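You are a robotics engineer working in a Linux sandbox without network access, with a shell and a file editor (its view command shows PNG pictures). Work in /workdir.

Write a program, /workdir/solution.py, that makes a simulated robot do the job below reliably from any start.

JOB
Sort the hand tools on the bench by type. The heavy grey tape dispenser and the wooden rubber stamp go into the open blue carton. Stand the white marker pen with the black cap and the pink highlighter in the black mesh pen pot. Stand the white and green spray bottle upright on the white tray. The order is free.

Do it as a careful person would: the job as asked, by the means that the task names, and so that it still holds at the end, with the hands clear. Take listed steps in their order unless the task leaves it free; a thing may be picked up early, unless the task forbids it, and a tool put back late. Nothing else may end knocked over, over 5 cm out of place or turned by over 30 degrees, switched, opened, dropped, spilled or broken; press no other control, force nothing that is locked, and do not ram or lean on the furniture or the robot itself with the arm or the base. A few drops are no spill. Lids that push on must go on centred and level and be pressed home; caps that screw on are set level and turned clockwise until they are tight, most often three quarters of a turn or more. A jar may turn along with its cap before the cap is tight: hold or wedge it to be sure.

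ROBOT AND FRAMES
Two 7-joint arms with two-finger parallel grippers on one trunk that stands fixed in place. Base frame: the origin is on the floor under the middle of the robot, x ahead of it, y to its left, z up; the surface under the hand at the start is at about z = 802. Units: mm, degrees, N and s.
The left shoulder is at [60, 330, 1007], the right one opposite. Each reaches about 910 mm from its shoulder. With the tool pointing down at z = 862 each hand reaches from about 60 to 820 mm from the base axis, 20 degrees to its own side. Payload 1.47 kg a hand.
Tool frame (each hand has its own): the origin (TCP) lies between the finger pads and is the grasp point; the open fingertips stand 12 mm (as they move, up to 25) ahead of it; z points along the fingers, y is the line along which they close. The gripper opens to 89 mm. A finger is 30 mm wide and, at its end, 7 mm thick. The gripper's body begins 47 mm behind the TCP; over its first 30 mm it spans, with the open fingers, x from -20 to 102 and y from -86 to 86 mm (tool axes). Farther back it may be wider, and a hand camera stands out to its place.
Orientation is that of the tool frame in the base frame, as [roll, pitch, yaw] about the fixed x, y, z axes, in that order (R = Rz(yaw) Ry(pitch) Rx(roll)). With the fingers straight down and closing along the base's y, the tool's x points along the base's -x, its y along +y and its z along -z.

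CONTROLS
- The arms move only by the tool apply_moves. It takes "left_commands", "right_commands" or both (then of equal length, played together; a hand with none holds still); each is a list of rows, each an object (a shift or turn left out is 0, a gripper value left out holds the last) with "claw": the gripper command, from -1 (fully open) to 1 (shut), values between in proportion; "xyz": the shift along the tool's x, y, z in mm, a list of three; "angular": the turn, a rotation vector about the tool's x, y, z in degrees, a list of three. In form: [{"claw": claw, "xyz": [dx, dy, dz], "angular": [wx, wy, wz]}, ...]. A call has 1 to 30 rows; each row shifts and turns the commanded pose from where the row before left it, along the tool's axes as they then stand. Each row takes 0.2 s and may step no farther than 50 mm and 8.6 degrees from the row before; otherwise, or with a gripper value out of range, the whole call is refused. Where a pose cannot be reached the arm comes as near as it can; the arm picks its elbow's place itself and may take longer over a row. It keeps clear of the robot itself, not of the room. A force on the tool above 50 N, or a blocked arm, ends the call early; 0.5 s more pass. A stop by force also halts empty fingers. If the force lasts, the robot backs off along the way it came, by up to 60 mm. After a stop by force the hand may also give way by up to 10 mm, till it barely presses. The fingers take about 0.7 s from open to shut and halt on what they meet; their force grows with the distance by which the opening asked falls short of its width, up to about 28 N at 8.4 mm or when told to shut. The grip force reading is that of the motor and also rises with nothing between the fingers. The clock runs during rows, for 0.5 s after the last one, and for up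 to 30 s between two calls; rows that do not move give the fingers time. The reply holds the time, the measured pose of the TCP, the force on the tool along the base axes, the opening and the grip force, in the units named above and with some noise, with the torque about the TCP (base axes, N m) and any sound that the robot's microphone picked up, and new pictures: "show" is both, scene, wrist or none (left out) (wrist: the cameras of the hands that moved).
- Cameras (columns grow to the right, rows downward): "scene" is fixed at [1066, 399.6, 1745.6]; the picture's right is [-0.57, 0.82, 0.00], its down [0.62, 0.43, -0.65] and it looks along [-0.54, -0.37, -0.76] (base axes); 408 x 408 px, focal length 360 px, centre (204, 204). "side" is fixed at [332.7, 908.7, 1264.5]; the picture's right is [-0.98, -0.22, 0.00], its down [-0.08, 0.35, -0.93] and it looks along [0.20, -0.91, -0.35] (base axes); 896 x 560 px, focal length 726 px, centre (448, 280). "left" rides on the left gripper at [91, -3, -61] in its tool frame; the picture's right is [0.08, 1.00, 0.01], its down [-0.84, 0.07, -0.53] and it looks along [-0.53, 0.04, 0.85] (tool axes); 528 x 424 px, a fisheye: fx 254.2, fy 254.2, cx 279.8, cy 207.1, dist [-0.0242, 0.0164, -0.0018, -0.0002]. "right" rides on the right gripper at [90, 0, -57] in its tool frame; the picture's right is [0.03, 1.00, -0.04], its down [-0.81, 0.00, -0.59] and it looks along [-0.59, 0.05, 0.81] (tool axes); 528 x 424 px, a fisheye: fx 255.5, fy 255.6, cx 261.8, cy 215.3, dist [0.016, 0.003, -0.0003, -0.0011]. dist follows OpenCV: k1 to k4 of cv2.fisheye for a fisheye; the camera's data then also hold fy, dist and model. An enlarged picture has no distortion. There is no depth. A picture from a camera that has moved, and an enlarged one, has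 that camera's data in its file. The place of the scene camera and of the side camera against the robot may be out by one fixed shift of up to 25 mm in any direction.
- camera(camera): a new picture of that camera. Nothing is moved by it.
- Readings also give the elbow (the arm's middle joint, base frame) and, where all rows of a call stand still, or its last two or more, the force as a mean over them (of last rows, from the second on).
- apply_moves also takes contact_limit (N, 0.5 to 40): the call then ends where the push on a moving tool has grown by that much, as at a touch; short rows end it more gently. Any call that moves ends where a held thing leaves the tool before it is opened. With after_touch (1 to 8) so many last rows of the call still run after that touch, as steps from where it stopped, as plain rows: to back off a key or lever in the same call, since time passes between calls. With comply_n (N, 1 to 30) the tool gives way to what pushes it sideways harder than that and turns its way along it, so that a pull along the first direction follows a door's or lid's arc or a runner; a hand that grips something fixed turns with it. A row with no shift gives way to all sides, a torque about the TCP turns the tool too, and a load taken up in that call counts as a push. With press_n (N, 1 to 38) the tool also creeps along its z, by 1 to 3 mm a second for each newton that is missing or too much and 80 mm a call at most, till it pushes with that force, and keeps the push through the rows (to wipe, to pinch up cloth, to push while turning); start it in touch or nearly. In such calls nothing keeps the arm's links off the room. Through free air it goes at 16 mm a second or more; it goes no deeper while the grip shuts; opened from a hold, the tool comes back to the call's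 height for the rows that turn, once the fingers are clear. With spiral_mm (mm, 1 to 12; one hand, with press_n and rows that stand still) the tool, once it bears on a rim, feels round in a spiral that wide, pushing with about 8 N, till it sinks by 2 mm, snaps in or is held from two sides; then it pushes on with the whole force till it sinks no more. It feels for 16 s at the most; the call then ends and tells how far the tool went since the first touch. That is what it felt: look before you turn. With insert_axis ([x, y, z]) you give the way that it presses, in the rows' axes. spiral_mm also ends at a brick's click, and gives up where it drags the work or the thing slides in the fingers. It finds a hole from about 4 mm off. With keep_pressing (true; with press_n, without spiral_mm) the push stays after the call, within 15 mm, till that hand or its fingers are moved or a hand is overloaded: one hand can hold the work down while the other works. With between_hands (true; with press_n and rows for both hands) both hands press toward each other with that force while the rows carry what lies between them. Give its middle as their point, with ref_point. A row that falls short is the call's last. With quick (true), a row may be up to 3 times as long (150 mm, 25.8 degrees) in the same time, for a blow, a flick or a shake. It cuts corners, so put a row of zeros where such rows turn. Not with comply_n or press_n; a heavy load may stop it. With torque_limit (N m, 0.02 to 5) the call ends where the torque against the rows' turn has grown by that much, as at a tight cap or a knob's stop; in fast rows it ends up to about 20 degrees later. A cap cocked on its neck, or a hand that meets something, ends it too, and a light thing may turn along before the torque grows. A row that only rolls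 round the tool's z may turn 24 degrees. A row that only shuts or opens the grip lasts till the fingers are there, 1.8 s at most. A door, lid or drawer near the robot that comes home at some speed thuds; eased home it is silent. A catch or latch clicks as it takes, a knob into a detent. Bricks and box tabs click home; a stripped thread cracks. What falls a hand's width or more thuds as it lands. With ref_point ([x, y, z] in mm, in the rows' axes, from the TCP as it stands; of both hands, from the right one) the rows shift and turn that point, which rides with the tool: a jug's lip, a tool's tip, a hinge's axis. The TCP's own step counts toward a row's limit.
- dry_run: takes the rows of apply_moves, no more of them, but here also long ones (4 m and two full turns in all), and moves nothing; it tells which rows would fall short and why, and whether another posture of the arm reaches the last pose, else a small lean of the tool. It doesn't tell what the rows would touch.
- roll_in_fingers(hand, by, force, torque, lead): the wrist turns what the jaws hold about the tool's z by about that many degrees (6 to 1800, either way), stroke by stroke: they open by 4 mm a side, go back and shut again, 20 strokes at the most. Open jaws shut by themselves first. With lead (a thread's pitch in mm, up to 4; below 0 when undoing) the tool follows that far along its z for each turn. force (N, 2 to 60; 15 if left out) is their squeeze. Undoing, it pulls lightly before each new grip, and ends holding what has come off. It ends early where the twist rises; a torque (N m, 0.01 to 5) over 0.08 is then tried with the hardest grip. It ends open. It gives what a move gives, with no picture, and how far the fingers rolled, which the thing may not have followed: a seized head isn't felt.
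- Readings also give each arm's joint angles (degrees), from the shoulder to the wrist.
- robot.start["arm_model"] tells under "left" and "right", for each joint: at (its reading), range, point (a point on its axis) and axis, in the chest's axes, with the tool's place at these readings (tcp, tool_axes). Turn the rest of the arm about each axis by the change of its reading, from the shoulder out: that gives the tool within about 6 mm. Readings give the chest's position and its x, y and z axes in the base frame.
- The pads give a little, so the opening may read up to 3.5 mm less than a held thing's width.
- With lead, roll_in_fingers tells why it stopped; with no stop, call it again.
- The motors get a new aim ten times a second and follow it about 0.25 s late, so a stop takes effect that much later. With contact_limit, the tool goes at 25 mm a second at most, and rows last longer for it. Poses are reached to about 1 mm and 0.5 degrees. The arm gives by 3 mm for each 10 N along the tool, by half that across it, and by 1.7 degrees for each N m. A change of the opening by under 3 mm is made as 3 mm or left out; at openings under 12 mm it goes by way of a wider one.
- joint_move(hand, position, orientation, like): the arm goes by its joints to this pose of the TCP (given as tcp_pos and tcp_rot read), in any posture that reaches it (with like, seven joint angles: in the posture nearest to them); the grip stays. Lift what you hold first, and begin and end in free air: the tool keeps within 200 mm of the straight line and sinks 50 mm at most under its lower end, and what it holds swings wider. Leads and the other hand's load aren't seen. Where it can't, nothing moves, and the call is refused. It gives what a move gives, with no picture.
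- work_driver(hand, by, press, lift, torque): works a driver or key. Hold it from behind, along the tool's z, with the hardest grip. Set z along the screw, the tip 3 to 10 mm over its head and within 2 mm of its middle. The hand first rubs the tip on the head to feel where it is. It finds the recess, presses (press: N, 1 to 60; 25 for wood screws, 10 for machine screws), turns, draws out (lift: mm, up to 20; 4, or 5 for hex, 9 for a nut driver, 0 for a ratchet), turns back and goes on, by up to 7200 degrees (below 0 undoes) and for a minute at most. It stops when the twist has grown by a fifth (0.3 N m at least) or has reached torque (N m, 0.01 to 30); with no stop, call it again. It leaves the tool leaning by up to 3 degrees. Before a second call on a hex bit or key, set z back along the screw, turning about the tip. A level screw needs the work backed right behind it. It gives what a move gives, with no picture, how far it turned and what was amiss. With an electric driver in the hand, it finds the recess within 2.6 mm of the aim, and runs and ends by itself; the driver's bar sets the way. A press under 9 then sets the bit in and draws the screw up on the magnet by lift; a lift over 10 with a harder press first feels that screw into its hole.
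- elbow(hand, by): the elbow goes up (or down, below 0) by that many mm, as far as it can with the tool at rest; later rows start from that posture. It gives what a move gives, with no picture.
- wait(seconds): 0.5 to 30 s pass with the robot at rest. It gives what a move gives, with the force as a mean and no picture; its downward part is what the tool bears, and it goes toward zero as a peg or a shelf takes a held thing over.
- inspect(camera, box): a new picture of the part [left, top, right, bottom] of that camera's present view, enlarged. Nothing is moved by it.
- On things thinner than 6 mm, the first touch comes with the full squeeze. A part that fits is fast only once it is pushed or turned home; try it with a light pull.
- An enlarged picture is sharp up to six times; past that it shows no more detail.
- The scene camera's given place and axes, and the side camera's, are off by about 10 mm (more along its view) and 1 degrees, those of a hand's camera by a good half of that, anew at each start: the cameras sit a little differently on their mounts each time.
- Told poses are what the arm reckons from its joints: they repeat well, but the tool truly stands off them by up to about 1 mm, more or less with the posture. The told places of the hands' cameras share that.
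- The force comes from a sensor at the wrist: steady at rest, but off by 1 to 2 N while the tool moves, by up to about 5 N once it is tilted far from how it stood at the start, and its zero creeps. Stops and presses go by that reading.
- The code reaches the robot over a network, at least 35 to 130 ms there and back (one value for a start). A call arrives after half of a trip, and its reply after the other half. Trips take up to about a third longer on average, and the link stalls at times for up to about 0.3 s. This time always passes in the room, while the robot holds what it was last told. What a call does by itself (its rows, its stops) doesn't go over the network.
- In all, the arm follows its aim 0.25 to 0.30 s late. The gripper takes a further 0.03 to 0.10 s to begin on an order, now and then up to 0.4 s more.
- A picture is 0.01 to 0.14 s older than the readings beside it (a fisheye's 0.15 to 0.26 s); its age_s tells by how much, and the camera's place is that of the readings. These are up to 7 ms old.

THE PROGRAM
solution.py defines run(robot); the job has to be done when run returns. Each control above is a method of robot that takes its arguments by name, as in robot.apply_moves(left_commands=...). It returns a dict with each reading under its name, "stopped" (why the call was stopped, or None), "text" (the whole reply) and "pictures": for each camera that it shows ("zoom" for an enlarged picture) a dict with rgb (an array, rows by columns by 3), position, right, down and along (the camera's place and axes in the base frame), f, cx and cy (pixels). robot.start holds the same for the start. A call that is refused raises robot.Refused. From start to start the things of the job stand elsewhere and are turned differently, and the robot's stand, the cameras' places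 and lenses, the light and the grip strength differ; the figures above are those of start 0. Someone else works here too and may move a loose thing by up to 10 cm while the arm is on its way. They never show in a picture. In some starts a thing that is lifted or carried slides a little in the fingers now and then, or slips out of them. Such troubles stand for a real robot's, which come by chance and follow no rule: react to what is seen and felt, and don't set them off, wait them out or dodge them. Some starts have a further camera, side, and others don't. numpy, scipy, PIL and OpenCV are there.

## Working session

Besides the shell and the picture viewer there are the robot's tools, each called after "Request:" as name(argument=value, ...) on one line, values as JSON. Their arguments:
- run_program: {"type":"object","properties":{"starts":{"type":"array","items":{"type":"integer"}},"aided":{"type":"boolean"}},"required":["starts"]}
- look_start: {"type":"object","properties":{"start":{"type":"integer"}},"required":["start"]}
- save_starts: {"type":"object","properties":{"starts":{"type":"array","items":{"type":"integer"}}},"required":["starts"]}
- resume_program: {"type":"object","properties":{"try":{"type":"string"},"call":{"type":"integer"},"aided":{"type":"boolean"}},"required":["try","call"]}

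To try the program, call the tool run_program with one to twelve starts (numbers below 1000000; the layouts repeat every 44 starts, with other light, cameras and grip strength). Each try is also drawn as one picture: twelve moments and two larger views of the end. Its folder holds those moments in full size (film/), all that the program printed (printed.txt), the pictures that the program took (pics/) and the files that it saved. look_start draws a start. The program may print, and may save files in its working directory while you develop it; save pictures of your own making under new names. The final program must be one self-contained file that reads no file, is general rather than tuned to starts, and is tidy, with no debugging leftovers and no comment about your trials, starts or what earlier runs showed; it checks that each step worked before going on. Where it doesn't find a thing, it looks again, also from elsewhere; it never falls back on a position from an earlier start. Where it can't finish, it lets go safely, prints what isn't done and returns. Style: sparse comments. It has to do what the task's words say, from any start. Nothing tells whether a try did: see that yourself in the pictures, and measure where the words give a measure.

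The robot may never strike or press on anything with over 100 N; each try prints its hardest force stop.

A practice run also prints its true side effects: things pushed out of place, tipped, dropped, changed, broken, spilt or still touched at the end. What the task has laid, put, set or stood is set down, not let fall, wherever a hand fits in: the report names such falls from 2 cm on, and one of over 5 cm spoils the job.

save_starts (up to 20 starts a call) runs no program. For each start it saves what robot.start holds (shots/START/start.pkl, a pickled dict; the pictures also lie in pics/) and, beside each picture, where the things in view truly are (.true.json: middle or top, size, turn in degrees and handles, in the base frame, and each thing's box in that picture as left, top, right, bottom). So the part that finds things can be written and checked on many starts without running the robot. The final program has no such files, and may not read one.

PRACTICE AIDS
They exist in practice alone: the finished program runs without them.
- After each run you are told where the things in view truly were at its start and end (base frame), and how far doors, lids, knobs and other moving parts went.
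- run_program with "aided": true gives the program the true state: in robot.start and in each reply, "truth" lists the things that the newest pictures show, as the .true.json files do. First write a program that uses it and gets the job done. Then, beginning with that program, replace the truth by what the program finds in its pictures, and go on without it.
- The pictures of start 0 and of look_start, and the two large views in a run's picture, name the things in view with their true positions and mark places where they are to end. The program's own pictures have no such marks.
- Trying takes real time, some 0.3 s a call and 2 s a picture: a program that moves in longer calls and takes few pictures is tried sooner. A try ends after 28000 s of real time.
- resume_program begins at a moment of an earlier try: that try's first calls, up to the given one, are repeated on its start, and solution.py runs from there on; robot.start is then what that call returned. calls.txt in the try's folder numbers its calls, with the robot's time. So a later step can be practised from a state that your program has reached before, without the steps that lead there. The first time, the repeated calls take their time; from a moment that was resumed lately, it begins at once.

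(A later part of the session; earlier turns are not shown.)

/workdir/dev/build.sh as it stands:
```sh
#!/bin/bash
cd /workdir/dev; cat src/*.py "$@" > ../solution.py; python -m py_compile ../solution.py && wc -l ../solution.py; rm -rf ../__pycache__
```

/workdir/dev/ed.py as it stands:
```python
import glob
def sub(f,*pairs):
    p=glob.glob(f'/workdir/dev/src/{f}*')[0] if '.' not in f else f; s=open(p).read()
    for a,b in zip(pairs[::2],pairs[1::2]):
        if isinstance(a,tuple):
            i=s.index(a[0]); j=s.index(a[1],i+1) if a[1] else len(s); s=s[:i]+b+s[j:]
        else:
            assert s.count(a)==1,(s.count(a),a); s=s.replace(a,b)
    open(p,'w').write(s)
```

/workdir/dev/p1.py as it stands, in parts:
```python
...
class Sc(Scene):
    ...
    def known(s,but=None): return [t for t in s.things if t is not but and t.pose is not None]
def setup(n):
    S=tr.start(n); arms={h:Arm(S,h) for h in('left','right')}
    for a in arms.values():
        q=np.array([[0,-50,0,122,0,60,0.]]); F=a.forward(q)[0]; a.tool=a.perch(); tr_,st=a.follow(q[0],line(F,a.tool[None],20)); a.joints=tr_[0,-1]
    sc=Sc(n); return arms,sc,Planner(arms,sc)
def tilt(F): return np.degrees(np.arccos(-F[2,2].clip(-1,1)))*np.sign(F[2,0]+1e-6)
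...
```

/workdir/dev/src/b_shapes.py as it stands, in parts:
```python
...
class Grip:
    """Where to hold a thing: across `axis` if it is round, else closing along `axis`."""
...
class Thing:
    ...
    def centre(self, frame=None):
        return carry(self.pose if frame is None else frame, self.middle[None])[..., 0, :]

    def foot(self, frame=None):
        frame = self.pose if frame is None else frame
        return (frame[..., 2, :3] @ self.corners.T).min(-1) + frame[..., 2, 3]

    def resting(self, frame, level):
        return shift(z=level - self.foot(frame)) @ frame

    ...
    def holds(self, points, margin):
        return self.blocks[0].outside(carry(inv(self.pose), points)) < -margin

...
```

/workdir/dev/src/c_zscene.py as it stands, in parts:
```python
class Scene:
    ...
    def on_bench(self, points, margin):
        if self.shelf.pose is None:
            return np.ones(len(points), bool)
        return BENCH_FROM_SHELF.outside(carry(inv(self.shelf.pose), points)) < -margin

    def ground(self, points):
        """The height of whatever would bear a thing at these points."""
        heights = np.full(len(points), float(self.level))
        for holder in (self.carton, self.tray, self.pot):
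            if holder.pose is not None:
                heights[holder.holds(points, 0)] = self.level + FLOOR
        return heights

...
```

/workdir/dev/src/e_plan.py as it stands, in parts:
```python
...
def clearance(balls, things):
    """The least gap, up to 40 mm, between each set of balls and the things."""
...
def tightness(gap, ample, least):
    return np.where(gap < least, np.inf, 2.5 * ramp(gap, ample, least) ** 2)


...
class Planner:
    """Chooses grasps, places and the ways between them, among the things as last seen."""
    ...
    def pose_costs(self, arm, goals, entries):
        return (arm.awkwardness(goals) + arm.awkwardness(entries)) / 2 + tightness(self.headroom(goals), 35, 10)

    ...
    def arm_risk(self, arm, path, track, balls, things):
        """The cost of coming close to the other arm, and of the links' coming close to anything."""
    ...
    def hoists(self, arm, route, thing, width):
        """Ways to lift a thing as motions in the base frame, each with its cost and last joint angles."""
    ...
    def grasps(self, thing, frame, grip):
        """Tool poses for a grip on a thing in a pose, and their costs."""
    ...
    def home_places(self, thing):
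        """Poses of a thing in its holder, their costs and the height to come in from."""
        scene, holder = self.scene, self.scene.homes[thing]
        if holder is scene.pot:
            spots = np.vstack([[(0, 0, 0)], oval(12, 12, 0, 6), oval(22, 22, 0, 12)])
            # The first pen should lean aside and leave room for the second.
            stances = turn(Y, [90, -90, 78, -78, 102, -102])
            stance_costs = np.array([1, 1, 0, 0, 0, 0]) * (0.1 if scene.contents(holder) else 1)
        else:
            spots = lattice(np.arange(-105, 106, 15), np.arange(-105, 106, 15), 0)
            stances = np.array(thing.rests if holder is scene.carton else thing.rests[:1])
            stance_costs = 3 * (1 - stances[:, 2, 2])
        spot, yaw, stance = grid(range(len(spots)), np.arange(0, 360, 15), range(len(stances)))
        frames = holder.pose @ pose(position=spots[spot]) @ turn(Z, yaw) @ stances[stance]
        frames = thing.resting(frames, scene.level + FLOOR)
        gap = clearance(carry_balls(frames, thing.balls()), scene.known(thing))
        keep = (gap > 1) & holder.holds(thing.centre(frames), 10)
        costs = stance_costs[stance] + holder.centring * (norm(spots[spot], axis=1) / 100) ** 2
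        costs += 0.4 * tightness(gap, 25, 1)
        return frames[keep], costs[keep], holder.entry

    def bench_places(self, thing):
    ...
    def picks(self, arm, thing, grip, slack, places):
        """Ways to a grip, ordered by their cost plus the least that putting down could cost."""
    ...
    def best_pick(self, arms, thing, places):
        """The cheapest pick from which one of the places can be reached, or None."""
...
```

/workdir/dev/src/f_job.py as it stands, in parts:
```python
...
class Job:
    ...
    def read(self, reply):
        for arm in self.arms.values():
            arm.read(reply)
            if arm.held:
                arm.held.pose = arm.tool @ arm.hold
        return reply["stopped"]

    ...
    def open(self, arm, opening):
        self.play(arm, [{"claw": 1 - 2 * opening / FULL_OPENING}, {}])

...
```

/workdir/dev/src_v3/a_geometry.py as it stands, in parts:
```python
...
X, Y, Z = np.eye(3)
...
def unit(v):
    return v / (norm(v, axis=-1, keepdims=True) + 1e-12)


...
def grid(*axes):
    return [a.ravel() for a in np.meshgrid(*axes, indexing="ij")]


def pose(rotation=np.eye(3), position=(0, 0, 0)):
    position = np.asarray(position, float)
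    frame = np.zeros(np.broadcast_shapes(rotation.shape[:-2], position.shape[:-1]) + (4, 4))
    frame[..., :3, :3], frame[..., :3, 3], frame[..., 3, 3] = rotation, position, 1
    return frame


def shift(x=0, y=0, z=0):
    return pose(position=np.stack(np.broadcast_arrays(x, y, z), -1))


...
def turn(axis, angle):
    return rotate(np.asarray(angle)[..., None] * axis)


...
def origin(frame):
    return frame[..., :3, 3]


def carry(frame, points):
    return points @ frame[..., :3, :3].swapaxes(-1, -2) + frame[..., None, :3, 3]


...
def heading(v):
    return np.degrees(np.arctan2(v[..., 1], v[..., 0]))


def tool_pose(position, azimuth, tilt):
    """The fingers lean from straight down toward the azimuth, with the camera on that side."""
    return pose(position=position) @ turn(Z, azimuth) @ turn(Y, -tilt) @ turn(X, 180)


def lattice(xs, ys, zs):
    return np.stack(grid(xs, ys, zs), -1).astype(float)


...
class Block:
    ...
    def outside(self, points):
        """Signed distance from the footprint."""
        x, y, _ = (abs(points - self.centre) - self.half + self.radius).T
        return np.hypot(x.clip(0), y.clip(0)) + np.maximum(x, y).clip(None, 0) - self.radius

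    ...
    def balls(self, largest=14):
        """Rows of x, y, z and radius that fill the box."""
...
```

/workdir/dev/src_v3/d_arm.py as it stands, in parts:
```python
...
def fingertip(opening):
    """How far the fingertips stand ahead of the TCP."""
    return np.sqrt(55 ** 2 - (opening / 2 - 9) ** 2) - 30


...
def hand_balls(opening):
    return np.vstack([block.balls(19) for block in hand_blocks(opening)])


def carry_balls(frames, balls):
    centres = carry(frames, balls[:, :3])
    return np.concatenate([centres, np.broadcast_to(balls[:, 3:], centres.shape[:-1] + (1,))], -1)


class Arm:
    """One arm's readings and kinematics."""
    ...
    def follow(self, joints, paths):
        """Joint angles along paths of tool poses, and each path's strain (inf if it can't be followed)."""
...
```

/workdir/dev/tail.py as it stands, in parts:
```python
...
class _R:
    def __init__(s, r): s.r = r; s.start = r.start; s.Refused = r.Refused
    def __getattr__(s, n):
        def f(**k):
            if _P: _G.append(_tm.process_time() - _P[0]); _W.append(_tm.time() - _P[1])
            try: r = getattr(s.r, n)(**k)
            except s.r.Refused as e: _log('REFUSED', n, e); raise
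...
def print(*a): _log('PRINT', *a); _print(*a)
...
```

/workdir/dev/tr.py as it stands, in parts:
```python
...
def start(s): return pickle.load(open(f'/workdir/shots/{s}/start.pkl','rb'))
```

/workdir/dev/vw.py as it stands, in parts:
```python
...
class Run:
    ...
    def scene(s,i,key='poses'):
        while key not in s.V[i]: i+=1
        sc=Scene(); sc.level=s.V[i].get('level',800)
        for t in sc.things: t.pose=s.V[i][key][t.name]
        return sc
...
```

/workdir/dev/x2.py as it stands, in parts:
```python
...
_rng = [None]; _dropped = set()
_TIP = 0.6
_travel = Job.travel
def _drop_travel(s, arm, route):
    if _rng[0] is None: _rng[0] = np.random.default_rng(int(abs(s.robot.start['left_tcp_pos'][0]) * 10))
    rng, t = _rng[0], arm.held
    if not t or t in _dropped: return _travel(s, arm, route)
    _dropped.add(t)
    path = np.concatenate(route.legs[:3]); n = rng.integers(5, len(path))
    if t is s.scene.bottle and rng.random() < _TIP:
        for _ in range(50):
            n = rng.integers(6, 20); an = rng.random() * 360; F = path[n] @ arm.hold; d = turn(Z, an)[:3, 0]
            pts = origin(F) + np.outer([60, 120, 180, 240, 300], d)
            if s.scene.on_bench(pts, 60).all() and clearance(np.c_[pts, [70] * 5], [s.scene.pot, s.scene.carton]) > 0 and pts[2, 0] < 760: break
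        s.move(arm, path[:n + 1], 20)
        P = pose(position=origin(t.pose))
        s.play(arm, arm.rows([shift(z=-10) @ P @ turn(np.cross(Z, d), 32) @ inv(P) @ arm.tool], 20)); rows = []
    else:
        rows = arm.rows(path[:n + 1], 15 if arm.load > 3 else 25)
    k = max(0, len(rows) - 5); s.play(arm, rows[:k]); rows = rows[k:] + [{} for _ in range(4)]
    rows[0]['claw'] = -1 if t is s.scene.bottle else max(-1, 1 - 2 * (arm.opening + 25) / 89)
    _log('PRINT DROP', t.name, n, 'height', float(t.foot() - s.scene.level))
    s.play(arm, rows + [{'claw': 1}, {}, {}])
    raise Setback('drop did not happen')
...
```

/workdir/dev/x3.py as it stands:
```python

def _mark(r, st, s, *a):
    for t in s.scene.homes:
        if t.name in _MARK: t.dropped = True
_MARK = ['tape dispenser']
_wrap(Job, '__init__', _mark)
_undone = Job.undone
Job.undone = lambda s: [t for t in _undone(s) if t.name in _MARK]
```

Request:
resume_program(try="019_start175", call=188, aided=true)

```text
start 175: the program crashed; ended at 276 s after 3 calls; force stops 0; side effects: tape was dropped, not set down; picture: runs/020_start175/film.png
truly, at the start (base frame, mm): tape dispenser middle [509.0, 324.0, 834.0], turned 28.0 degrees; display carton middle [768.0, 177.0, 853.0], turned 87.0 degrees; rubber stamp middle [591.0, -101.0, 837.0], turned 90.0 degrees; spray bottle middle [441.0, -491.0, 933.0], turned -44.0 degrees; weighing tray top [775.0, -324.0, 801.0], turned -172.0 degrees; marker pen middle [458.0, -272.0, 807.0], turned -24.0 degrees; pen pot middle [684.0, -116.0, 847.0], turned -68.0 degrees; highlighter middle [576.0, 53.0, 806.0], turned -75.0 degrees; spray bottle trigger middle [415.0, -466.0, 1023.0], turned to -0.0 degrees (shut 0.0, open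 20.0)
truly, at the end (base frame, mm): tape dispenser middle [688.0, 235.0, 884.0], turned -3.0 degrees; display carton middle [759.0, 186.0, 853.0], turned 86.0 degrees; rubber stamp middle [591.0, -101.0, 837.0], turned 90.0 degrees; spray bottle middle [441.0, -491.0, 933.0], turned -44.0 degrees; weighing tray top [775.0, -324.0, 801.0], turned -172.0 degrees; marker pen middle [692.0, -97.0, 869.0], turned 1.0 degrees; pen pot middle [684.0, -116.0, 847.0], turned -68.0 degrees; highlighter middle [694.0, -123.0, 861.0], turned -38.0 degrees; spray bottle trigger middle [415.0, -466.0, 1023.0], turned to -0.0 degrees (shut 0.0, open 20.0)
truly, parts that move: spray bottle trigger turns from 0 (shut) to 20 (open) degrees: -0 at the start, -0 to -0 on the way, -0 at the end; scanner power switch turns from -9 (shut) to 9 (open) degrees: 9 at the start, 9 to 9 on the way, 9 at the end; white ruled notebook cover turns from 0 (shut) to 180 (open) degrees: -0 at the start, -0 to -0 on the way, -0 at the end; bench basket front left wheel turns from 0 (shut) to 360 (open) degrees: 0 at the start, 0 to 0 on the way, 0 at the end; bench basket pull handle turns from 0 (shut) to 140 (open) degrees: -0 at the start, -0 to -0 on the way, -0 at the end; bench basket front handle turns from 0 (shut) to 92 (open) degrees: -0 at the start, -0 to -0 on the way, -0 at the end
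Traceback (most recent call last):
  File "solution.py", line 1689, in run
    try: _run(_R(robot))
         ~~~~^^^^^^^^^^^
  File "solution.py", line 1611, in run
    job = Job(robot)
  File "solution.py", line 1633, in g
    r = f(*a, **k)
  File "solution.py", line 1633, in g
    r = f(*a, **k)
  File "solution.py", line 1280, in __init__
    self.arms = {name: Arm(robot.start, name) for name in ("left", "right")}
                       ~~~^^^^^^^^^^^^^^^^^^^
  File "solution.py", line 844, in __init__
    self.lens = start["pictures"][name]
                ~~~~~~~~~~~~~~~~~^^^^^^
KeyError: 'left'

Traceback (most recent call last):
  File "solution.py", line 1694, in run
    _pk.dump((_V, {n: (a.correction, a.grey) for n, a in _J[0].arms.items()}, robot.start), open('d.pkl', 'wb'))
                                                         ~~^^^
IndexError: list index out of range
```

```bash
cd /workdir/dev; python - <<'E'
from ed import sub
sub('tail.py','''    def __init__(s, r): s.r = r; s.start = r.start; s.Refused = r.Refused
''','''    def __init__(s, r):
        s.r = r; s.start = r.start; s.Refused = r.Refused
        for c in ('left', 'right'):
            if c not in s.start['pictures']: s.start['pictures'].update(r.camera(camera=c)['pictures'])
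''')
E
./build.sh tail.py x3.py
```

```text
1705 ../solution.py
```

Request:
resume_program(try="019_start175", call=188, aided=true)

```text
start 175: the program ran to its end; ended at 384 s after 99 calls; force stops 0; side effects: tape was dropped, not set down; picture: runs/021_start175/film.png
truly, at the start (base frame, mm): tape dispenser middle [509.0, 324.0, 834.0], turned 28.0 degrees; display carton middle [768.0, 177.0, 853.0], turned 87.0 degrees; rubber stamp middle [591.0, -101.0, 837.0], turned 90.0 degrees; spray bottle middle [441.0, -491.0, 933.0], turned -44.0 degrees; weighing tray top [775.0, -324.0, 801.0], turned -172.0 degrees; marker pen middle [458.0, -272.0, 807.0], turned -24.0 degrees; pen pot middle [684.0, -116.0, 847.0], turned -68.0 degrees; highlighter middle [576.0, 53.0, 806.0], turned -75.0 degrees; spray bottle trigger middle [415.0, -466.0, 1023.0], turned to -0.0 degrees (shut 0.0, open 20.0)
truly, at the end (base frame, mm): tape dispenser middle [688.0, 235.0, 884.0], turned -3.0 degrees; display carton middle [759.0, 186.0, 853.0], turned 86.0 degrees; rubber stamp middle [591.0, -101.0, 837.0], turned 90.0 degrees; spray bottle middle [441.0, -491.0, 933.0], turned -44.0 degrees; weighing tray top [775.0, -324.0, 801.0], turned -172.0 degrees; marker pen middle [692.0, -97.0, 869.0], turned 1.0 degrees; pen pot middle [684.0, -116.0, 847.0], turned -68.0 degrees; highlighter middle [694.0, -123.0, 861.0], turned -38.0 degrees; spray bottle trigger middle [415.0, -466.0, 1023.0], turned to -0.0 degrees (shut 0.0, open 20.0)
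truly, parts that move: spray bottle trigger turns from 0 (shut) to 20 (open) degrees: -0 at the start, -0 to -0 on the way, -0 at the end; bench basket front handle turns from 0 (shut) to 92 (open) degrees: -0 at the start, -0 to -0 on the way, -0 at the end; bench basket pull handle turns from 0 (shut) to 140 (open) degrees: -0 at the start, -0 to -0 on the way, -0 at the end
Setback: no way to take what is left
Setback: no way to take what is left
Setback: no way to take what is left
Setback: no way to take what is left
Setback: no way to take what is left
Setback: no way to take what is left
Setback: no way to take what is left
Not done: the tape dispenser is not known to be set down in its place (carton).
```

```bash
cd /workdir/runs; grep -v '^      >\|travelled' 021_start175/log.txt | cut -c1-170 | tail -n +10 | head -70
```

```text
   view 9 left
  find carton True [0.92] err [-1.1  3.  -0.5] yaw -0 ttilt 0
  find shelf True [0.82, 0.83] at [1103.7 -333.5 1108.6]
  find tray True [0.96] err [-5.4  4.7 -0.8] yaw -0 ttilt None
  find pen pot True [0.53] err [-1.   2.9  0.7] yaw 69 ttilt 0
  find spray bottle True [0.73] err [ 0.   3.4 -0.8] yaw 1 ttilt 0
  find tape dispenser False [0.07, 0.0, 0.0, 0.0, 0.26, 0.0, 0.26] none
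  find rubber stamp True [0.92] err [-1.4  2.9 -0.2] yaw 1 ttilt 0
  find highlighter True [0.68] err [-4.2  3.9 -3.8] yaw 1 ttilt 67
  find marker pen True [0.56] err [-1.3  4.   2.5] yaw 12 ttilt 89
   view 10 left
   view 11 right
   view 12 left
   view 13 left
   view 14 left
   view 15 right
   view 16 right
   view 17 right
   view 18 right
   view 19 left
  find tape dispenser True [0.0, 0.13, 0.16, 0.0, 0.42, 0.21, 0.43] err [-1.8  1.8  0.5] yaw -0 ttilt 54
PICK tape dispenser None cpu 0.15
PICK tape dispenser None cpu 0.24
PRINT Setback: no way to take what is left
   view 20 left
   view 21 right
PICK tape dispenser None cpu 0.14
PICK tape dispenser None cpu 0.24
PRINT Setback: no way to take what is left
   view 22 left
   view 23 right
PICK tape dispenser None cpu 0.14
PICK tape dispenser None cpu 0.23
PRINT Setback: no way to take what is left
   view 24 left
   view 25 right
PICK tape dispenser None cpu 0.14
PICK tape dispenser None cpu 0.24
PRINT Setback: no way to take what is left
   view 26 left
   view 27 right
PICK tape dispenser None cpu 0.14
PICK tape dispenser None cpu 0.24
PRINT Setback: no way to take what is left
   view 28 left
   view 29 right
PICK tape dispenser None cpu 0.15
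PICK tape dispenser None cpu 0.25
PRINT Setback: no way to take what is left
   view 30 left
   view 31 right
PICK tape dispenser None cpu 0.14
PICK tape dispenser None cpu 0.23
PRINT Setback: no way to take what is left
   view 32 left
   view 33 right
PRINT Not done: the tape dispenser is not known to be set down in its place (carton).
PRINT VERDICT ['tape dispenser [43.9 74.2 31. ] z 86.0', 'rubber stamp [-298.   147.6  -16. ] z 39.0', 'spray bottle [354.  118.9 132. ] z 135.0']
cpu 21.35 mem 303 gap 8.44 wall 8.25
```

```bash
cd /workdir/dev; python vw.py 021_start175 12 13 20 21; cat > q1.py <<'E'
from vw import *
R=Run('021_start175'); sc=R.scene(21); arms={h:Arm(R.S,h) for h in('left','right')}
for h,a in arms.items(): a.tool,a.joints,a.opening=R.V[21]['arms'][h][:3]
P=Planner(arms,sc); t=sc.things[5]; print(np.round((inv(sc.carton.pose)@t.pose)*[100,100,100,1]))
for g in t.grips:
    T,c=P.grasps(t,t.pose,g); B=carry_balls(T,hand_balls(g.width+12))
    print(g.point,c[:1]); print(' self',clearance(B,[t])); print(' carton',clearance(B,[sc.carton])); print(' cost',P.pose_costs(arms['left'],T,T@shift(z=-80)))
E
python q1.py
```

```text
[[  -1. -100.   -2.  -42.]
 [  57.   -2.   82. -105.]
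 [ -82.   -0.   57.   66.]
 [   0.    0.    0.    1.]]
(0, 0, 28) [0.3]
 self [-23.8 -22.3 -18.5 -25.4 -13.9  -3.5   6.    6.    6.    6.    6.    6.   -3.5 -13.9 -25.4 -18.5 -22.3 -23.8]
 carton [-3.1 -1.4 -0.2  1.2  2.   0.8 -0.9 -2.5 -2.8 -2.8 -2.5 -0.9  0.8  2.   1.2 -0.2 -1.4 -3.1]
 cost [ 1.  1.  1.  1.  1. inf inf inf inf inf inf inf inf  0.  0.  0.  0.  0.]
(22, 0, 64) [2.5]
 self [-4.4 -4.3 -3.7 -2.9 -1.7 -1.7 -2.9 -3.7 -4.3 -4.4]
 carton [18.3 21.2 21.9 20.9 17.8 17.8 20.9 21.9 21.2 18.3]
 cost [1.  1.  1.5 inf inf inf inf 0.5 0.  0. ]
(15, 0, 35) [0.3]
 self [-17.1 -22.6 -25.5 -25.1 -24.9 -25.1 -25.1 -22.3 -17.1 -17.1 -22.3 -25.1 -25.1 -24.9 -25.1 -25.5 -22.6 -17.1]
 carton [-7.6 -1.7  3.   6.3  7.   6.4  3.2 -1.3 -6.3 -8.3 -5.4  3.2  6.4  7.   6.3  3.  -1.7 -7.6]
 cost [0.2 0.2 0.2 0.3 0.3 0.4 0.6 0.7 1.  0.6 0.4 0.3 0.2 0.2 0.2 0.3 0.3 0.4]
```

View /workdir/dev/a.png

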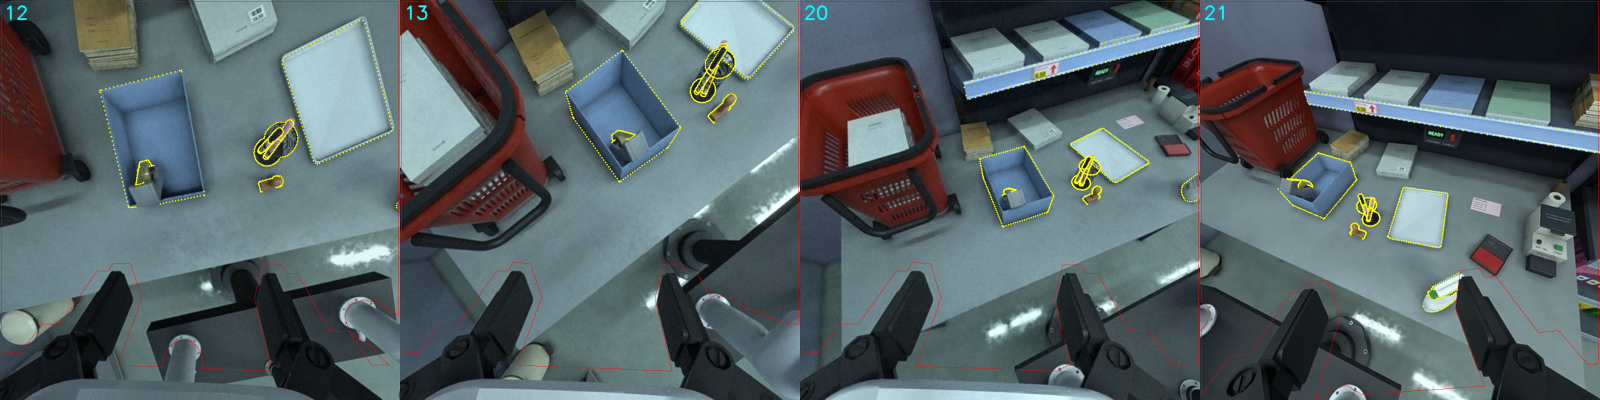

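```bash
cd /workdir/dev; cat > p6.py <<'E'
from p1 import *
rng=np.random.default_rng(int(sys.argv[1])); from collections import defaultdict
res=defaultdict(list)
for it in range(int(sys.argv[2])):
    n=int(rng.integers(44)); arms,sc,P=setup(n); c=sc.carton
    for t in (sc.hl,sc.marker): t.pose=None
    t=sc.stamp if sys.argv[3]=='s' else sc.dispenser
    back=unit((origin(t.pose)-origin(c.pose))*[1,1,0])
    if t is sc.stamp: sc.dispenser.pose=sc.dispenser.resting(c.pose@shift(*rng.normal(0,10,2))@turn(Z,90+rng.normal(0,25)),sc.level+3)
    rests=t.rests+([turn(Y,55),turn(Y,-55)] if t is sc.dispenser else [])
    r=int(rng.integers(len(rests)))
    for _ in range(3000):
        yaw=rng.random()*360; p=origin(c.pose)+back*rng.uniform(30,130)+np.r_[rng.normal(0,25,2),0]
        F=turn(Z,yaw)@rests[r]; t.pose=t.resting(pose(position=p-t.centre(F))@F,sc.level+3)
        g=clearance(carry_balls(t.pose,t.balls()),sc.known(t))
        if r>2:
            top=carry(t.pose,np.array([(-50 if r==3 else 50,s*25,0) for s in(-1,1)]))
            if (abs(c.blocks[0].outside(carry(inv(c.pose),top))+4)<4).all() and c.holds(t.centre()[None],5)[0] and g>-8: break
        elif g>0 and c.holds(t.centre()[None],5)[0]: break
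    else: continue
    t.dropped=True; t0=time.time()
    k=P.best_pick(arms.values(),t,P.home_places)
    res[r].append(f'{k.cost:.0f}g{[g is k.grip for g in t.grips].index(True)}' if k else f'NONE({g:.0f})')
for r in sorted(res): print(r,sum(x[0]=='N' for x in res[r]),'/',len(res[r]),*res[r])
E
python p6.py 1 50 s > o1.txt & python p6.py 1 60 d > o2.txt; wait; cat o1.txt o2.txt; sed -n 30,188p src/a_geometry.py
```

```text
0 5 / 16 3g0 2g0 NONE(2) 4g0 1g0 8g0 2g0 5g0 NONE(4) 1g0 2g0 NONE(0) NONE(2) 6g0 7g0 NONE(3)
1 22 / 22 NONE(6) NONE(5) NONE(6) NONE(6) NONE(1) NONE(13) NONE(8) NONE(0) NONE(5) NONE(11) NONE(8) NONE(2) NONE(15) NONE(1) NONE(14) NONE(2) NONE(16) NONE(4) NONE(7) NONE(2) NONE(0) NONE(3)
2 12 / 12 NONE(7) NONE(8) NONE(9) NONE(8) NONE(5) NONE(5) NONE(10) NONE(0) NONE(4) NONE(14) NONE(7) NONE(3)
0 1 / 14 3g0 3g0 6g1 4g1 3g0 3g0 4g1 3g1 1g0 3g1 NONE(17) 2g0 4g1 4g0
1 6 / 11 6g2 NONE(6) NONE(7) 6g2 NONE(8) 4g2 8g2 NONE(8) 5g2 NONE(9) NONE(4)
2 7 / 11 NONE(3) NONE(7) NONE(19) 5g2 NONE(11) 4g2 4g2 NONE(9) NONE(5) 5g2 NONE(9)
3 5 / 8 NONE(-1) 3g0 2g0 3g0 NONE(-0) NONE(0) NONE(-0) NONE(1)
4 12 / 16 NONE(-1) NONE(-1) NONE(0) NONE(0) NONE(-1) 4g0 NONE(-1) NONE(2) 5g0 NONE(-1) NONE(1) 3g0 NONE(-0) 4g0 NONE(-0) NONE(-1)

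def grid(*axes):
    return [a.ravel() for a in np.meshgrid(*axes, indexing="ij")]


def pose(rotation=np.eye(3), position=(0, 0, 0)):
    position = np.asarray(position, float)
    frame = np.zeros(np.broadcast_shapes(rotation.shape[:-2], position.shape[:-1]) + (4, 4))
    frame[..., :3, :3], frame[..., :3, 3], frame[..., 3, 3] = rotation, position, 1
    return frame


def shift(x=0, y=0, z=0):
    return pose(position=np.stack(np.broadcast_arrays(x, y, z), -1))


def rotate(vector):
    vector = np.asarray(vector, float)
    matrices = Rotation.from_rotvec(vector.reshape(-1, 3), degrees=True).as_matrix()
    return pose(matrices.reshape(vector.shape + (3,)))


def turn(axis, angle):
    return rotate(np.asarray(angle)[..., None] * axis)


def rotation_vector(frame):
    vectors = Rotation.from_matrix(frame[..., :3, :3].reshape(-1, 3, 3)).as_rotvec(degrees=True)
    return vectors.reshape(frame.shape[:-2] + (3,))


def origin(frame):
    return frame[..., :3, 3]


def carry(frame, points):
    return points @ frame[..., :3, :3].swapaxes(-1, -2) + frame[..., None, :3, 3]


def apart(a, b):
    """Distance and angle between poses."""
    return norm(origin(a) - origin(b), axis=-1), norm(rotation_vector(inv(a) @ b), axis=-1)


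def blend(a, b, share, turned=None):
    share = np.asarray(share, float)[..., None]
    turned = share if turned is None else np.asarray(turned, float)[..., None]
    rotation = (a @ rotate(rotation_vector(inv(a) @ b) * turned))[..., :3, :3]
    return pose(rotation, origin(a) + share * (origin(b) - origin(a)))


def heading(v):
    return np.degrees(np.arctan2(v[..., 1], v[..., 0]))


def tool_pose(position, azimuth, tilt):
    """The fingers lean from straight down toward the azimuth, with the camera on that side."""
    return pose(position=position) @ turn(Z, azimuth) @ turn(Y, -tilt) @ turn(X, 180)


def lattice(xs, ys, zs):
    return np.stack(grid(xs, ys, zs), -1).astype(float)


def oval(a, b, z, count=16):
    angle = np.arange(count) * 2 * np.pi / count
    return np.stack([a * np.cos(angle), b * np.sin(angle), np.full(count, z)], -1)


def loft(*rings):
    return np.vstack([oval(*ring) for ring in rings])


def rod(x0, x1, radius):
    return loft((radius, radius, x0), (radius, radius, x1))[:, [2, 0, 1]]


def wheel(x, z, radius, half):
    return loft((radius, radius, -half, 20), (radius, radius, half, 20))[:, [0, 2, 1]] + [x, 0, z]


def slab(half, *outline):
    return np.array([(x, y, z) for x, z in outline for y in (-half, half)], float)


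def rounded(a, b, radius, z):
    corner = oval(radius, radius, z, 16)[1::2]
    return corner + np.sign(corner) * [a - radius, b - radius, 0]


def border(a, b, z):
    along = np.array([-0.8, 0, 0.8])
    return np.vstack([lattice(a * along, (-b, b), z), lattice((-a, a), b * along, z)])


class Block:
    """An upright box, possibly with round corners or hollow, for keeping distances."""

    def __init__(self, xs, ys, zs, radius=0, wall=0):
        spans = np.array([xs, ys, zs], float)
        self.centre, self.half = spans.mean(1), abs(spans[:, 1] - spans[:, 0]) / 2
        self.corners, self.radius, self.wall = lattice(xs, ys, zs), radius, wall

    def outside(self, points):
        """Signed distance from the footprint."""
        x, y, _ = (abs(points - self.centre) - self.half + self.radius).T
        return np.hypot(x.clip(0), y.clip(0)) + np.maximum(x, y).clip(None, 0) - self.radius

    def distance(self, points):
        flat, z = self.outside(points), abs(points[:, 2] - self.centre[2]) - self.half[2]
        if self.wall:
            flat = abs(flat + self.wall / 2) - self.wall / 2
        return np.hypot(flat.clip(0), z.clip(0)) + np.maximum(flat, z).clip(None, 0)

    def balls(self, largest=14):
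        """Rows of x, y, z and radius that fill the box."""
        radius = min(self.half.min(), largest)
        inner = self.half - radius
        counts = np.ceil(2 * inner / max(1.7 * radius, 9) - 0.25).astype(int) + 1
        centres = lattice(*[np.linspace(-h, h, n) if n > 1 else 0 for h, n in zip(inner, counts)])
        return np.c_[centres + self.centre, np.full(len(centres), radius)]


class Part:
    """A convex piece of one colour, with samples along its edges."""

    def __init__(self, colour, points, spacing=5):
        hull = ConvexHull(points)
        self.colour, self.corners = colour, points[hull.vertices]
        self.planes = np.unique(hull.equations.round(5), axis=0)
        samples = []
        for face, neighbours in enumerate(hull.neighbors):
            for k, other in enumerate(neighbours):
                normals = hull.equations[[face, other], :3]
                if face < other and normals[0] @ normals[1] < 0.9999:
                    a, b = points[np.delete(hull.simplices[face], k)]
                    n = max(1, round(norm(b - a) / spacing))
                    samples += [(a + (b - a) * (i + 0.5) / n, (b - a) / n, *normals) for i in range(n)]
        self.samples = np.array(samples).swapaxes(0, 1)

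    def outline(self, eye):
        """Points of the silhouette, their outward normals and the lengths they stand for."""
        points, steps, first, second = self.samples
        sight = unit(points - eye)
        keep = ((first * sight).sum(1) < 0) != ((second * sight).sum(1) < 0)
        across = np.cross(steps[keep], sight[keep])
        outward = np.sign((across * (points[keep] - self.corners.mean(0))).sum(1))
        return points[keep], unit(across) * outward[:, None], norm(across, axis=1)

    def crossing(self, eye, points):
        """The share of the way from the eye to each point at which the ray enters; inf if never."""
        height = self.planes[:, :3] @ eye + self.planes[:, 3]
        rate = (points - eye) @ self.planes[:, :3].T + 1e-9
        share = -height / rate
        enter = np.where(rate < 0, share, 0).max(1)
        leave = np.where(rate > 0, share, np.inf).min(1)
        return np.where(enter < leave, enter, np.inf)
```

```bash
cd /workdir/dev; python - <<'E'
from ed import sub
sub('b_shapes','''               Grip((15, 0, 35), Z, 71, 12, 40)],
''','''               Grip((15, 0, 35), Z, 71, 12, 40), Grip((22, 0, 36), Z, 71, -4, 40, cost=1.5),
               *[Grip((x, 0, 20), Y, 58, 8, 40, cost=3) for x in (-28, 32)]],
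''',
'''        grips=[Grip((0, 0, 60), Z, 31, 18, 50, round=True)],
''','''        grips=[Grip((0, 0, 60), Z, 31, 18, 50, round=True), Grip((0, 0, 60), Z, 31, 8, 50, round=True, cost=2),
               Grip((0, 0, 10), X, 62, 4, 40, cost=3), Grip((0, 0, 39), Z, 78, 7, 40, cost=3)],
''')
E
python p6.py 1 50 s > o1.txt & python p6.py 1 60 d > o2.txt; wait; cat o1.txt o2.txt
```

```text
0 0 / 16 3g0 2g0 6g1 4g0 1g0 8g0 2g0 5g0 8g1 1g0 2g0 9g1 7g1 5g1 5g1 6g1
1 16 / 22 17g3 11g3 9g3 12g3 NONE(1) 9g3 NONE(8) NONE(0) NONE(5) NONE(11) NONE(8) NONE(2) NONE(15) NONE(1) NONE(14) NONE(2) NONE(16) NONE(4) 14g3 NONE(2) NONE(0) NONE(3)
2 9 / 12 NONE(7) NONE(8) NONE(9) 11g3 10g3 NONE(5) NONE(10) NONE(0) NONE(4) 11g3 NONE(7) NONE(3)
0 1 / 14 3g0 3g0 6g1 4g1 3g0 3g0 4g1 3g1 1g0 3g1 NONE(17) 2g0 4g1 4g0
1 5 / 11 6g2 NONE(6) NONE(7) 6g2 NONE(8) 4g2 8g2 NONE(8) 5g2 8g3 NONE(4)
2 7 / 11 NONE(3) NONE(7) NONE(19) 5g2 NONE(11) 4g2 4g2 NONE(9) NONE(5) 5g2 NONE(9)
3 3 / 8 7g4 3g0 2g0 3g0 NONE(-0) NONE(0) 6g4 NONE(1)
4 5 / 16 6g5 NONE(-1) NONE(0) 6g5 8g5 4g0 NONE(-1) NONE(2) 5g0 7g5 NONE(1) 3g0 7g5 4g0 7g5 6g5
```

```bash
cd /workdir/dev; cp src/e_plan.py /tmp/e_plan.py; python - <<'E'
from ed import sub
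sub('b_shapes','''               Grip((15, 0, 35), Z, 71, 12, 40), Grip((22, 0, 36), Z, 71, -4, 40, cost=1.5),
               *[Grip((x, 0, 20), Y, 58, 8, 40, cost=3) for x in (-28, 32)]],
''','''               Grip((15, 0, 35), Z, 71, 12, 40), *[Grip((x, 0, 20), Y, 58, 8, 40, cost=3) for x in (-28, 32)]],
''')
E
cp src/b_shapes.py /tmp/b_shapes.py; python - <<'E'
from ed import sub
sub('b_shapes','Grip((0, 0, 60), Z, 31, 8, 50, round=True, cost=2)','Grip((0, 0, 60), Z, 31, 7, 50, round=True, cost=2, leans=(0, -18, 18))','    cost: float = 0\n','    cost: float = 0\n    leans: tuple = (0,)\n')
sub('e_plan','''        azimuth, tilt = grid(azimuths, np.arange(-grip.tilt, grip.tilt + 1, 10))
        tools = tool_pose(point, azimuth, tilt) @ shift''','''        azimuth, tilt, lean = grid(azimuths, np.arange(-grip.tilt, grip.tilt + 1, 10), grip.leans)
        tools = tool_pose(point, azimuth, tilt) @ turn(X, lean) @ shift''')
E
python p6.py 1 50 s > o1.txt &
sed 's/if t is sc.stamp: sc.dispenser.pose=.*/pass/' p6.py > p7.py; python p7.py 1 50 s > o2.txt; wait; cat o1.txt o2.txt
```

```text
0 0 / 16 3g0 2g0 6g1 4g1 1g0 7g1 2g0 4g1 6g1 1g0 2g0 7g1 7g1 4g1 3g1 5g1
1 16 / 22 17g3 11g3 9g3 12g3 NONE(1) 9g3 NONE(8) NONE(0) NONE(5) NONE(11) NONE(8) NONE(2) NONE(15) NONE(1) NONE(14) NONE(2) NONE(16) NONE(4) 14g3 NONE(2) NONE(0) NONE(3)
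2 9 / 12 NONE(7) NONE(8) NONE(9) 11g3 10g3 NONE(5) NONE(10) NONE(0) NONE(4) 11g3 NONE(7) NONE(3)
0 0 / 13 0g0 1g0 0g0 3g1 0g0 1g0 0g0 0g0 3g1 1g0 5g0 3g1 1g0
1 3 / 21 NONE(20) 6g1 6g1 4g0 7g1 5g1 9g3 3g0 4g0 6g0 6g0 7g1 3g0 NONE(2) 5g1 11g1 6g0 NONE(23) 6g1 6g1 5g1
2 6 / 16 NONE(25) NONE(14) NONE(2) 5g0 9g1 5g0 4g0 NONE(16) 6g1 5g0 5g0 NONE(11) 4g0 6g1 6g1 NONE(40)
```

```bash
cd /workdir/dev; cat > p8.py <<'E'
from p1 import *
# fallen bottle with all else at home
rng=np.random.default_rng(int(sys.argv[1])); out=[]; bad=[]
for it in range(int(sys.argv[2])):
    n=int(rng.integers(44)); arms,sc,P=setup(n); b=sc.bottle; b0=b.pose
    for t in (sc.hl,sc.marker,sc.stamp,sc.dispenser): t.pose=None
    for _ in range(200):
        u=rng.uniform(.1,1); base=origin(b0)*(1-u)+origin(sc.tray.pose)*u; h=rng.random()*360
        b.pose=b.resting(pose(position=base)@turn(Z,h+90)@b.rests[rng.integers(1,3)]@shift(z=rng.uniform(25,70)),sc.level)
        if clearance(carry_balls(b.pose,b.balls()),[sc.tray])<0: b.pose=shift(z=19)@b.pose
        if clearance(carry_balls(b.pose,b.balls()),sc.known(b))>-1 and sc.on_bench(carry(b.pose,90*Z[None]),0)[0]: break
    t0=time.time(); k=P.best_pick(arms.values(),b,P.home_places); tag=''
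    if not k:
        s=lattice(range(300,800,40),range(-600,800,40),sc.level); sc.bare=s[sc.on_bench(s,90)&(sc.ground(s)==sc.level)&(abs(s[:,1])<500)]
        k=P.best_pick(arms.values(),b,P.bench_places); tag='B'
    out.append(f'{k.cost:.0f}{tag}' if k else 'N')
    if not k:
        m=[r for a in arms.values() for g in b.grips for r in P.picks(a,b,g,12,P.home_places(b))]
        print(n,'base',origin(b.pose)[:2],'neck',carry(b.pose,205*Z[None])[0,:2],f'{heading(b.pose[:3,2]):.0f}',sorted({int(round(tilt(r[-1].goal))) for r in m}),f'{time.time()-t0:.0f}s',flush=True)
print(*out, out.count('N'),'/',len(out))
E
python p8.py 1 30 > o1.txt & python p8.py 2 30 > o2.txt; wait; cat o1.txt o2.txt
```

```text
20 base [ 712. -257.] neck [838. -95.] 52 [] 2s
10 base [ 702. -167.] neck [ 798. -348.] -62 [-20, 20, 30] 3s
20 base [ 615. -324.] neck [ 444. -437.] -147 [-20, -10, 0, 10, 20, 30] 8s
38 base [ 736. -170.] neck [810.  21.] 69 [] 2s
9 base [ 905. -234.] neck [1051. -377.] -44 [] 2s
18 base [ 648. -383.] neck [ 692. -183.] 77 [-20, -10, 0, 10, 20, 30] 7s
37 base [816. -96.] neck [935.  70.] 54 [] 2s
21 base [ 846. -308.] neck [ 941. -490.] -62 [] 2s
22 base [ 531. -247.] neck [ 668. -399.] -48 [-20, -10, 0, 10, 20, 30] 5s
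N N 4 6 6 5 6 7 7 7 N 5 7 N N 5 N N 4 N 7 4 5 5 6 N 6 6 7 7 9 / 30
18 base [ 801. -387.] neck [ 717. -574.] -114 [] 2s
39 base [ 636. -390.] neck [ 818. -484.] -27 [-20, 20, 30] 4s
9 base [ 836. -240.] neck [ 682. -374.] -139 [-20, -10, 0, 10, 20] 6s
19 base [ 737. -164.] neck [629.  10.] 122 [-10, 0, 10, 30] 8s
25 base [ 972. -273.] neck [1077. -450.] -59 [] 2s
15 base [ 522. -279.] neck [608. -93.] 65 [-20, -10, 0, 10, 20, 30] 12s
8 base [700. -91.] neck [898. -38.] 15 [] 1s
13 base [ 799. -189.] neck [1004. -172.] 5 [] 1s
13 base [ 836. -143.] neck [994. -12.] 40 [] 2s
13 base [ 690. -244.] neck [ 863. -354.] -33 [30] 2s
29 base [ 773. -329.] neck [ 828. -527.] -74 [] 2s
2 base [ 700. -297.] neck [ 876. -191.] 31 [] 2s
4 5 5 N 5 N 6 5 N N 6 N 9 N 4 4 7 N N N 7 6 5 N 5 5 N N 5 6 12 / 30
```

```bash
cd /workdir/dev; python - <<'E'
from ed import sub
sub('b_shapes',
'''        grips=[Grip((0, 0, 60), Z, 31, 18, 50, round=True), Grip((0, 0, 60), Z, 31, 7, 50, round=True, cost=2, leans=(0, -18, 18)),
''','''        grips=[Grip((0, 0, 60), Z, 31, 18, 50, round=True), Grip((0, 0, 60), Z, 31, 7, 50, round=True, cost=2, roll=18),
''','    leans: tuple = (0,)\n','    roll: float = 0\n',
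'round=True, cost=0.8)]','round=True, cost=0.8, roll=32)]',
'''    """Where to hold a thing: across `axis` if it is round, else closing along `axis`."""
''','''    """Where to hold a thing: across `axis` if it is round, else closing along `axis`.

    The hand may tilt about the closing line, and roll about a round thing that lies flat.
    """
''')
sub('e_plan',('    def hoists(','    def home_places('),'''    def hoists(self, arm, route, thing, width):
        """Ways to lift a thing as motions in the base frame, each with its cost and last joint angles."""
        if thing is not self.scene.bottle or thing.pose[2, 2] > 0.9:
            return [(0, shift(z=[25]), route.joints)]
        # A fallen bottle is raised with its base on the bench, as the pads can't bear its weight sideways.
        axis, share, things = thing.pose[:3, 2], np.linspace(0, 1, 20), self.scene.known(thing)
        hinge = unit(np.cross(axis, Z))
        spin, pace, drag, aside = grid(range(-135, 136, 45), (1, 2), (-60, 25, 110, 200), (-110, 0, 110))
        bases = origin(thing.pose) + share[:, None] * (np.outer(drag, axis) + np.outer(aside, hinge))[:, None]
        turns = turn(Z, spin[:, None] * share ** pace[:, None]) @ turn(hinge, share * np.degrees(np.arccos(axis[2])))
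        ground = self.scene.ground(bases.reshape(-1, 3)).reshape(-1, len(share))
        frames = pose((turns @ thing.pose)[..., :3, :3], bases)
        frames = thing.resting(frames, thing.foot() + share * (ground + 3 - thing.foot()))
        motions = np.concatenate([frames, shift(z=22) @ frames[:, -1:]], 1) @ inv(thing.pose)
        paths = motions @ route.goal
        tracks, costs = arm.follow(route.joints, paths)
        costs += abs(spin) / 100 / pace + (abs(aside) + abs(drag - 70)) / 200
        costs[~self.scene.on_bench(bases[:, -1], 20)] = np.inf
        balls = np.vstack([hand_balls(width), carry_balls(inv(route.goal) @ thing.pose, thing.balls())])
        ways = []
        for i in np.argsort(costs)[:np.isfinite(costs).sum()]:
            gap = clearance(carry_balls(paths[i], balls), things)
            cost = costs[i] + tightness(gap.min(), 20, min(1, gap[0] - 4))
            cost += self.arm_risk(arm, paths[i], tracks[i], balls, things) if np.isfinite(cost) else 0
            if np.isfinite(cost):
                ways.append((cost, motions[i, 1:], tracks[i, -1]))
            if len(ways) == 10:
                break
        return sorted(ways, key=lambda way: way[0])[:3]

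    def grasps(self, thing, frame, grip):
        """Tool poses for a grip on a thing in a pose, and their costs."""
        axis, point = frame[:3, :3] @ grip.axis, carry(frame, np.array([grip.point]))[0]
        upright = abs(axis[2]) > 0.7
        if grip.round and upright:
            azimuths, rolls = np.arange(0, 360, 15), 0
        else:
            azimuths = heading(axis) + np.array([0, 180]) + (0 if grip.round else 90)
            rolls = np.unique([-grip.roll, 0, grip.roll])
        azimuth, tilt, roll = grid(azimuths, np.arange(-grip.tilt, grip.tilt + 1, 10), rolls)
        tools = tool_pose(point, azimuth, tilt) @ turn(X, roll) @ shift(z=grip.depth - fingertip(grip.width))
        short = (thing.foot(frame) + 1 - lowest_tip(tools, grip.width)).clip(0)
        tools[:, :3, 3] += short[:, None] * (Z + unit(tools[:, :3, 2].round(3) * [1, 1, 0]))
        costs = grip.cost + 0.3 * (tilt / grip.tilt) ** 2 + abs(roll) / 50
        return tools, costs + (np.inf if upright and not grip.round else 0)

''')
sub('d_arm','''def release_opening(''','''def lowest_tip(tools, opening):
    return carry(tools, lattice((-15, 15), (-opening / 2 - 13, opening / 2 + 13), fingertip(opening)))[..., 2].min(-1)


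def release_opening(''')
sub('f_job','''        tips = carry(goal, lattice((-15, 15), 0, fingertip(pick.grip.width)))
        if tips[:, 2].min() > thing.foot() + 5:''','''        if lowest_tip(goal, pick.grip.width) > thing.foot() + 5:''')
E
python p8.py 1 30 > o1.txt & python p8.py 2 30 > o2.txt; wait; cat o1.txt o2.txt
```

```text
20 base [ 712. -257.] neck [838. -95.] 52 [] 2s
38 base [ 736. -170.] neck [810.  21.] 69 [-33, 32, 33] 5s
9 base [ 905. -234.] neck [1051. -377.] -44 [] 2s
37 base [816. -96.] neck [935.  70.] 54 [] 2s
21 base [ 846. -308.] neck [ 941. -490.] -62 [] 2s
N 8 4 5 5 5 6 6 6 6 6 4 7 N N 4 7 N 4 N 6 4 4 4 6 6 6 6 8 7 5 / 30
18 base [ 801. -387.] neck [ 717. -574.] -114 [] 2s
25 base [ 972. -273.] neck [1077. -450.] -59 [] 2s
8 base [700. -91.] neck [898. -38.] 15 [] 1s
13 base [ 799. -189.] neck [1004. -172.] 5 [] 2s
13 base [ 836. -143.] neck [994. -12.] 40 [] 2s
29 base [ 773. -329.] neck [ 828. -527.] -74 [] 2s
2 base [ 700. -297.] neck [ 876. -191.] 31 [] 2s
5 5 4 N 4 10 6 5 9 7 6 N 6 6 5 5 7 N N N 6 5 4 9 5 5 N N 4 7 7 / 30
```

```bash
cd /workdir/dev; python - <<'E'
from ed import sub
sub('e_plan','''        return frames[keep], costs[keep], holder.entry
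''','''        inside = holder.holds(thing.centre()[None], 10)[0] and thing.foot() < scene.level + 60
        return frames[keep], costs[keep], 45 if inside else holder.entry
''')
s=open('x2.py').read()
s=s.replace('_TIP = 0.6','_TIP = 1').replace("n = rng.integers(5, len(path))\n","n = rng.integers(5, len(path))\n    if s.scene.homes[t] is s.scene.carton: n = rng.choice(np.flatnonzero(s.scene.carton.holds(t.centre(path[:28] @ arm.hold), 30)).tolist() + [27])\n").replace("k = max(0, len(rows) - 5)","k = max(0, len(rows) - 3)")
s+='''_undone = Job.undone
Job.undone = lambda s: [t for t in _undone(s) if s.scene.homes[t] is not s.scene.pot]
'''
open('x4.py','w').write(s)
E
./build.sh tail.py x4.py
```

```text
1745 ../solution.py
```

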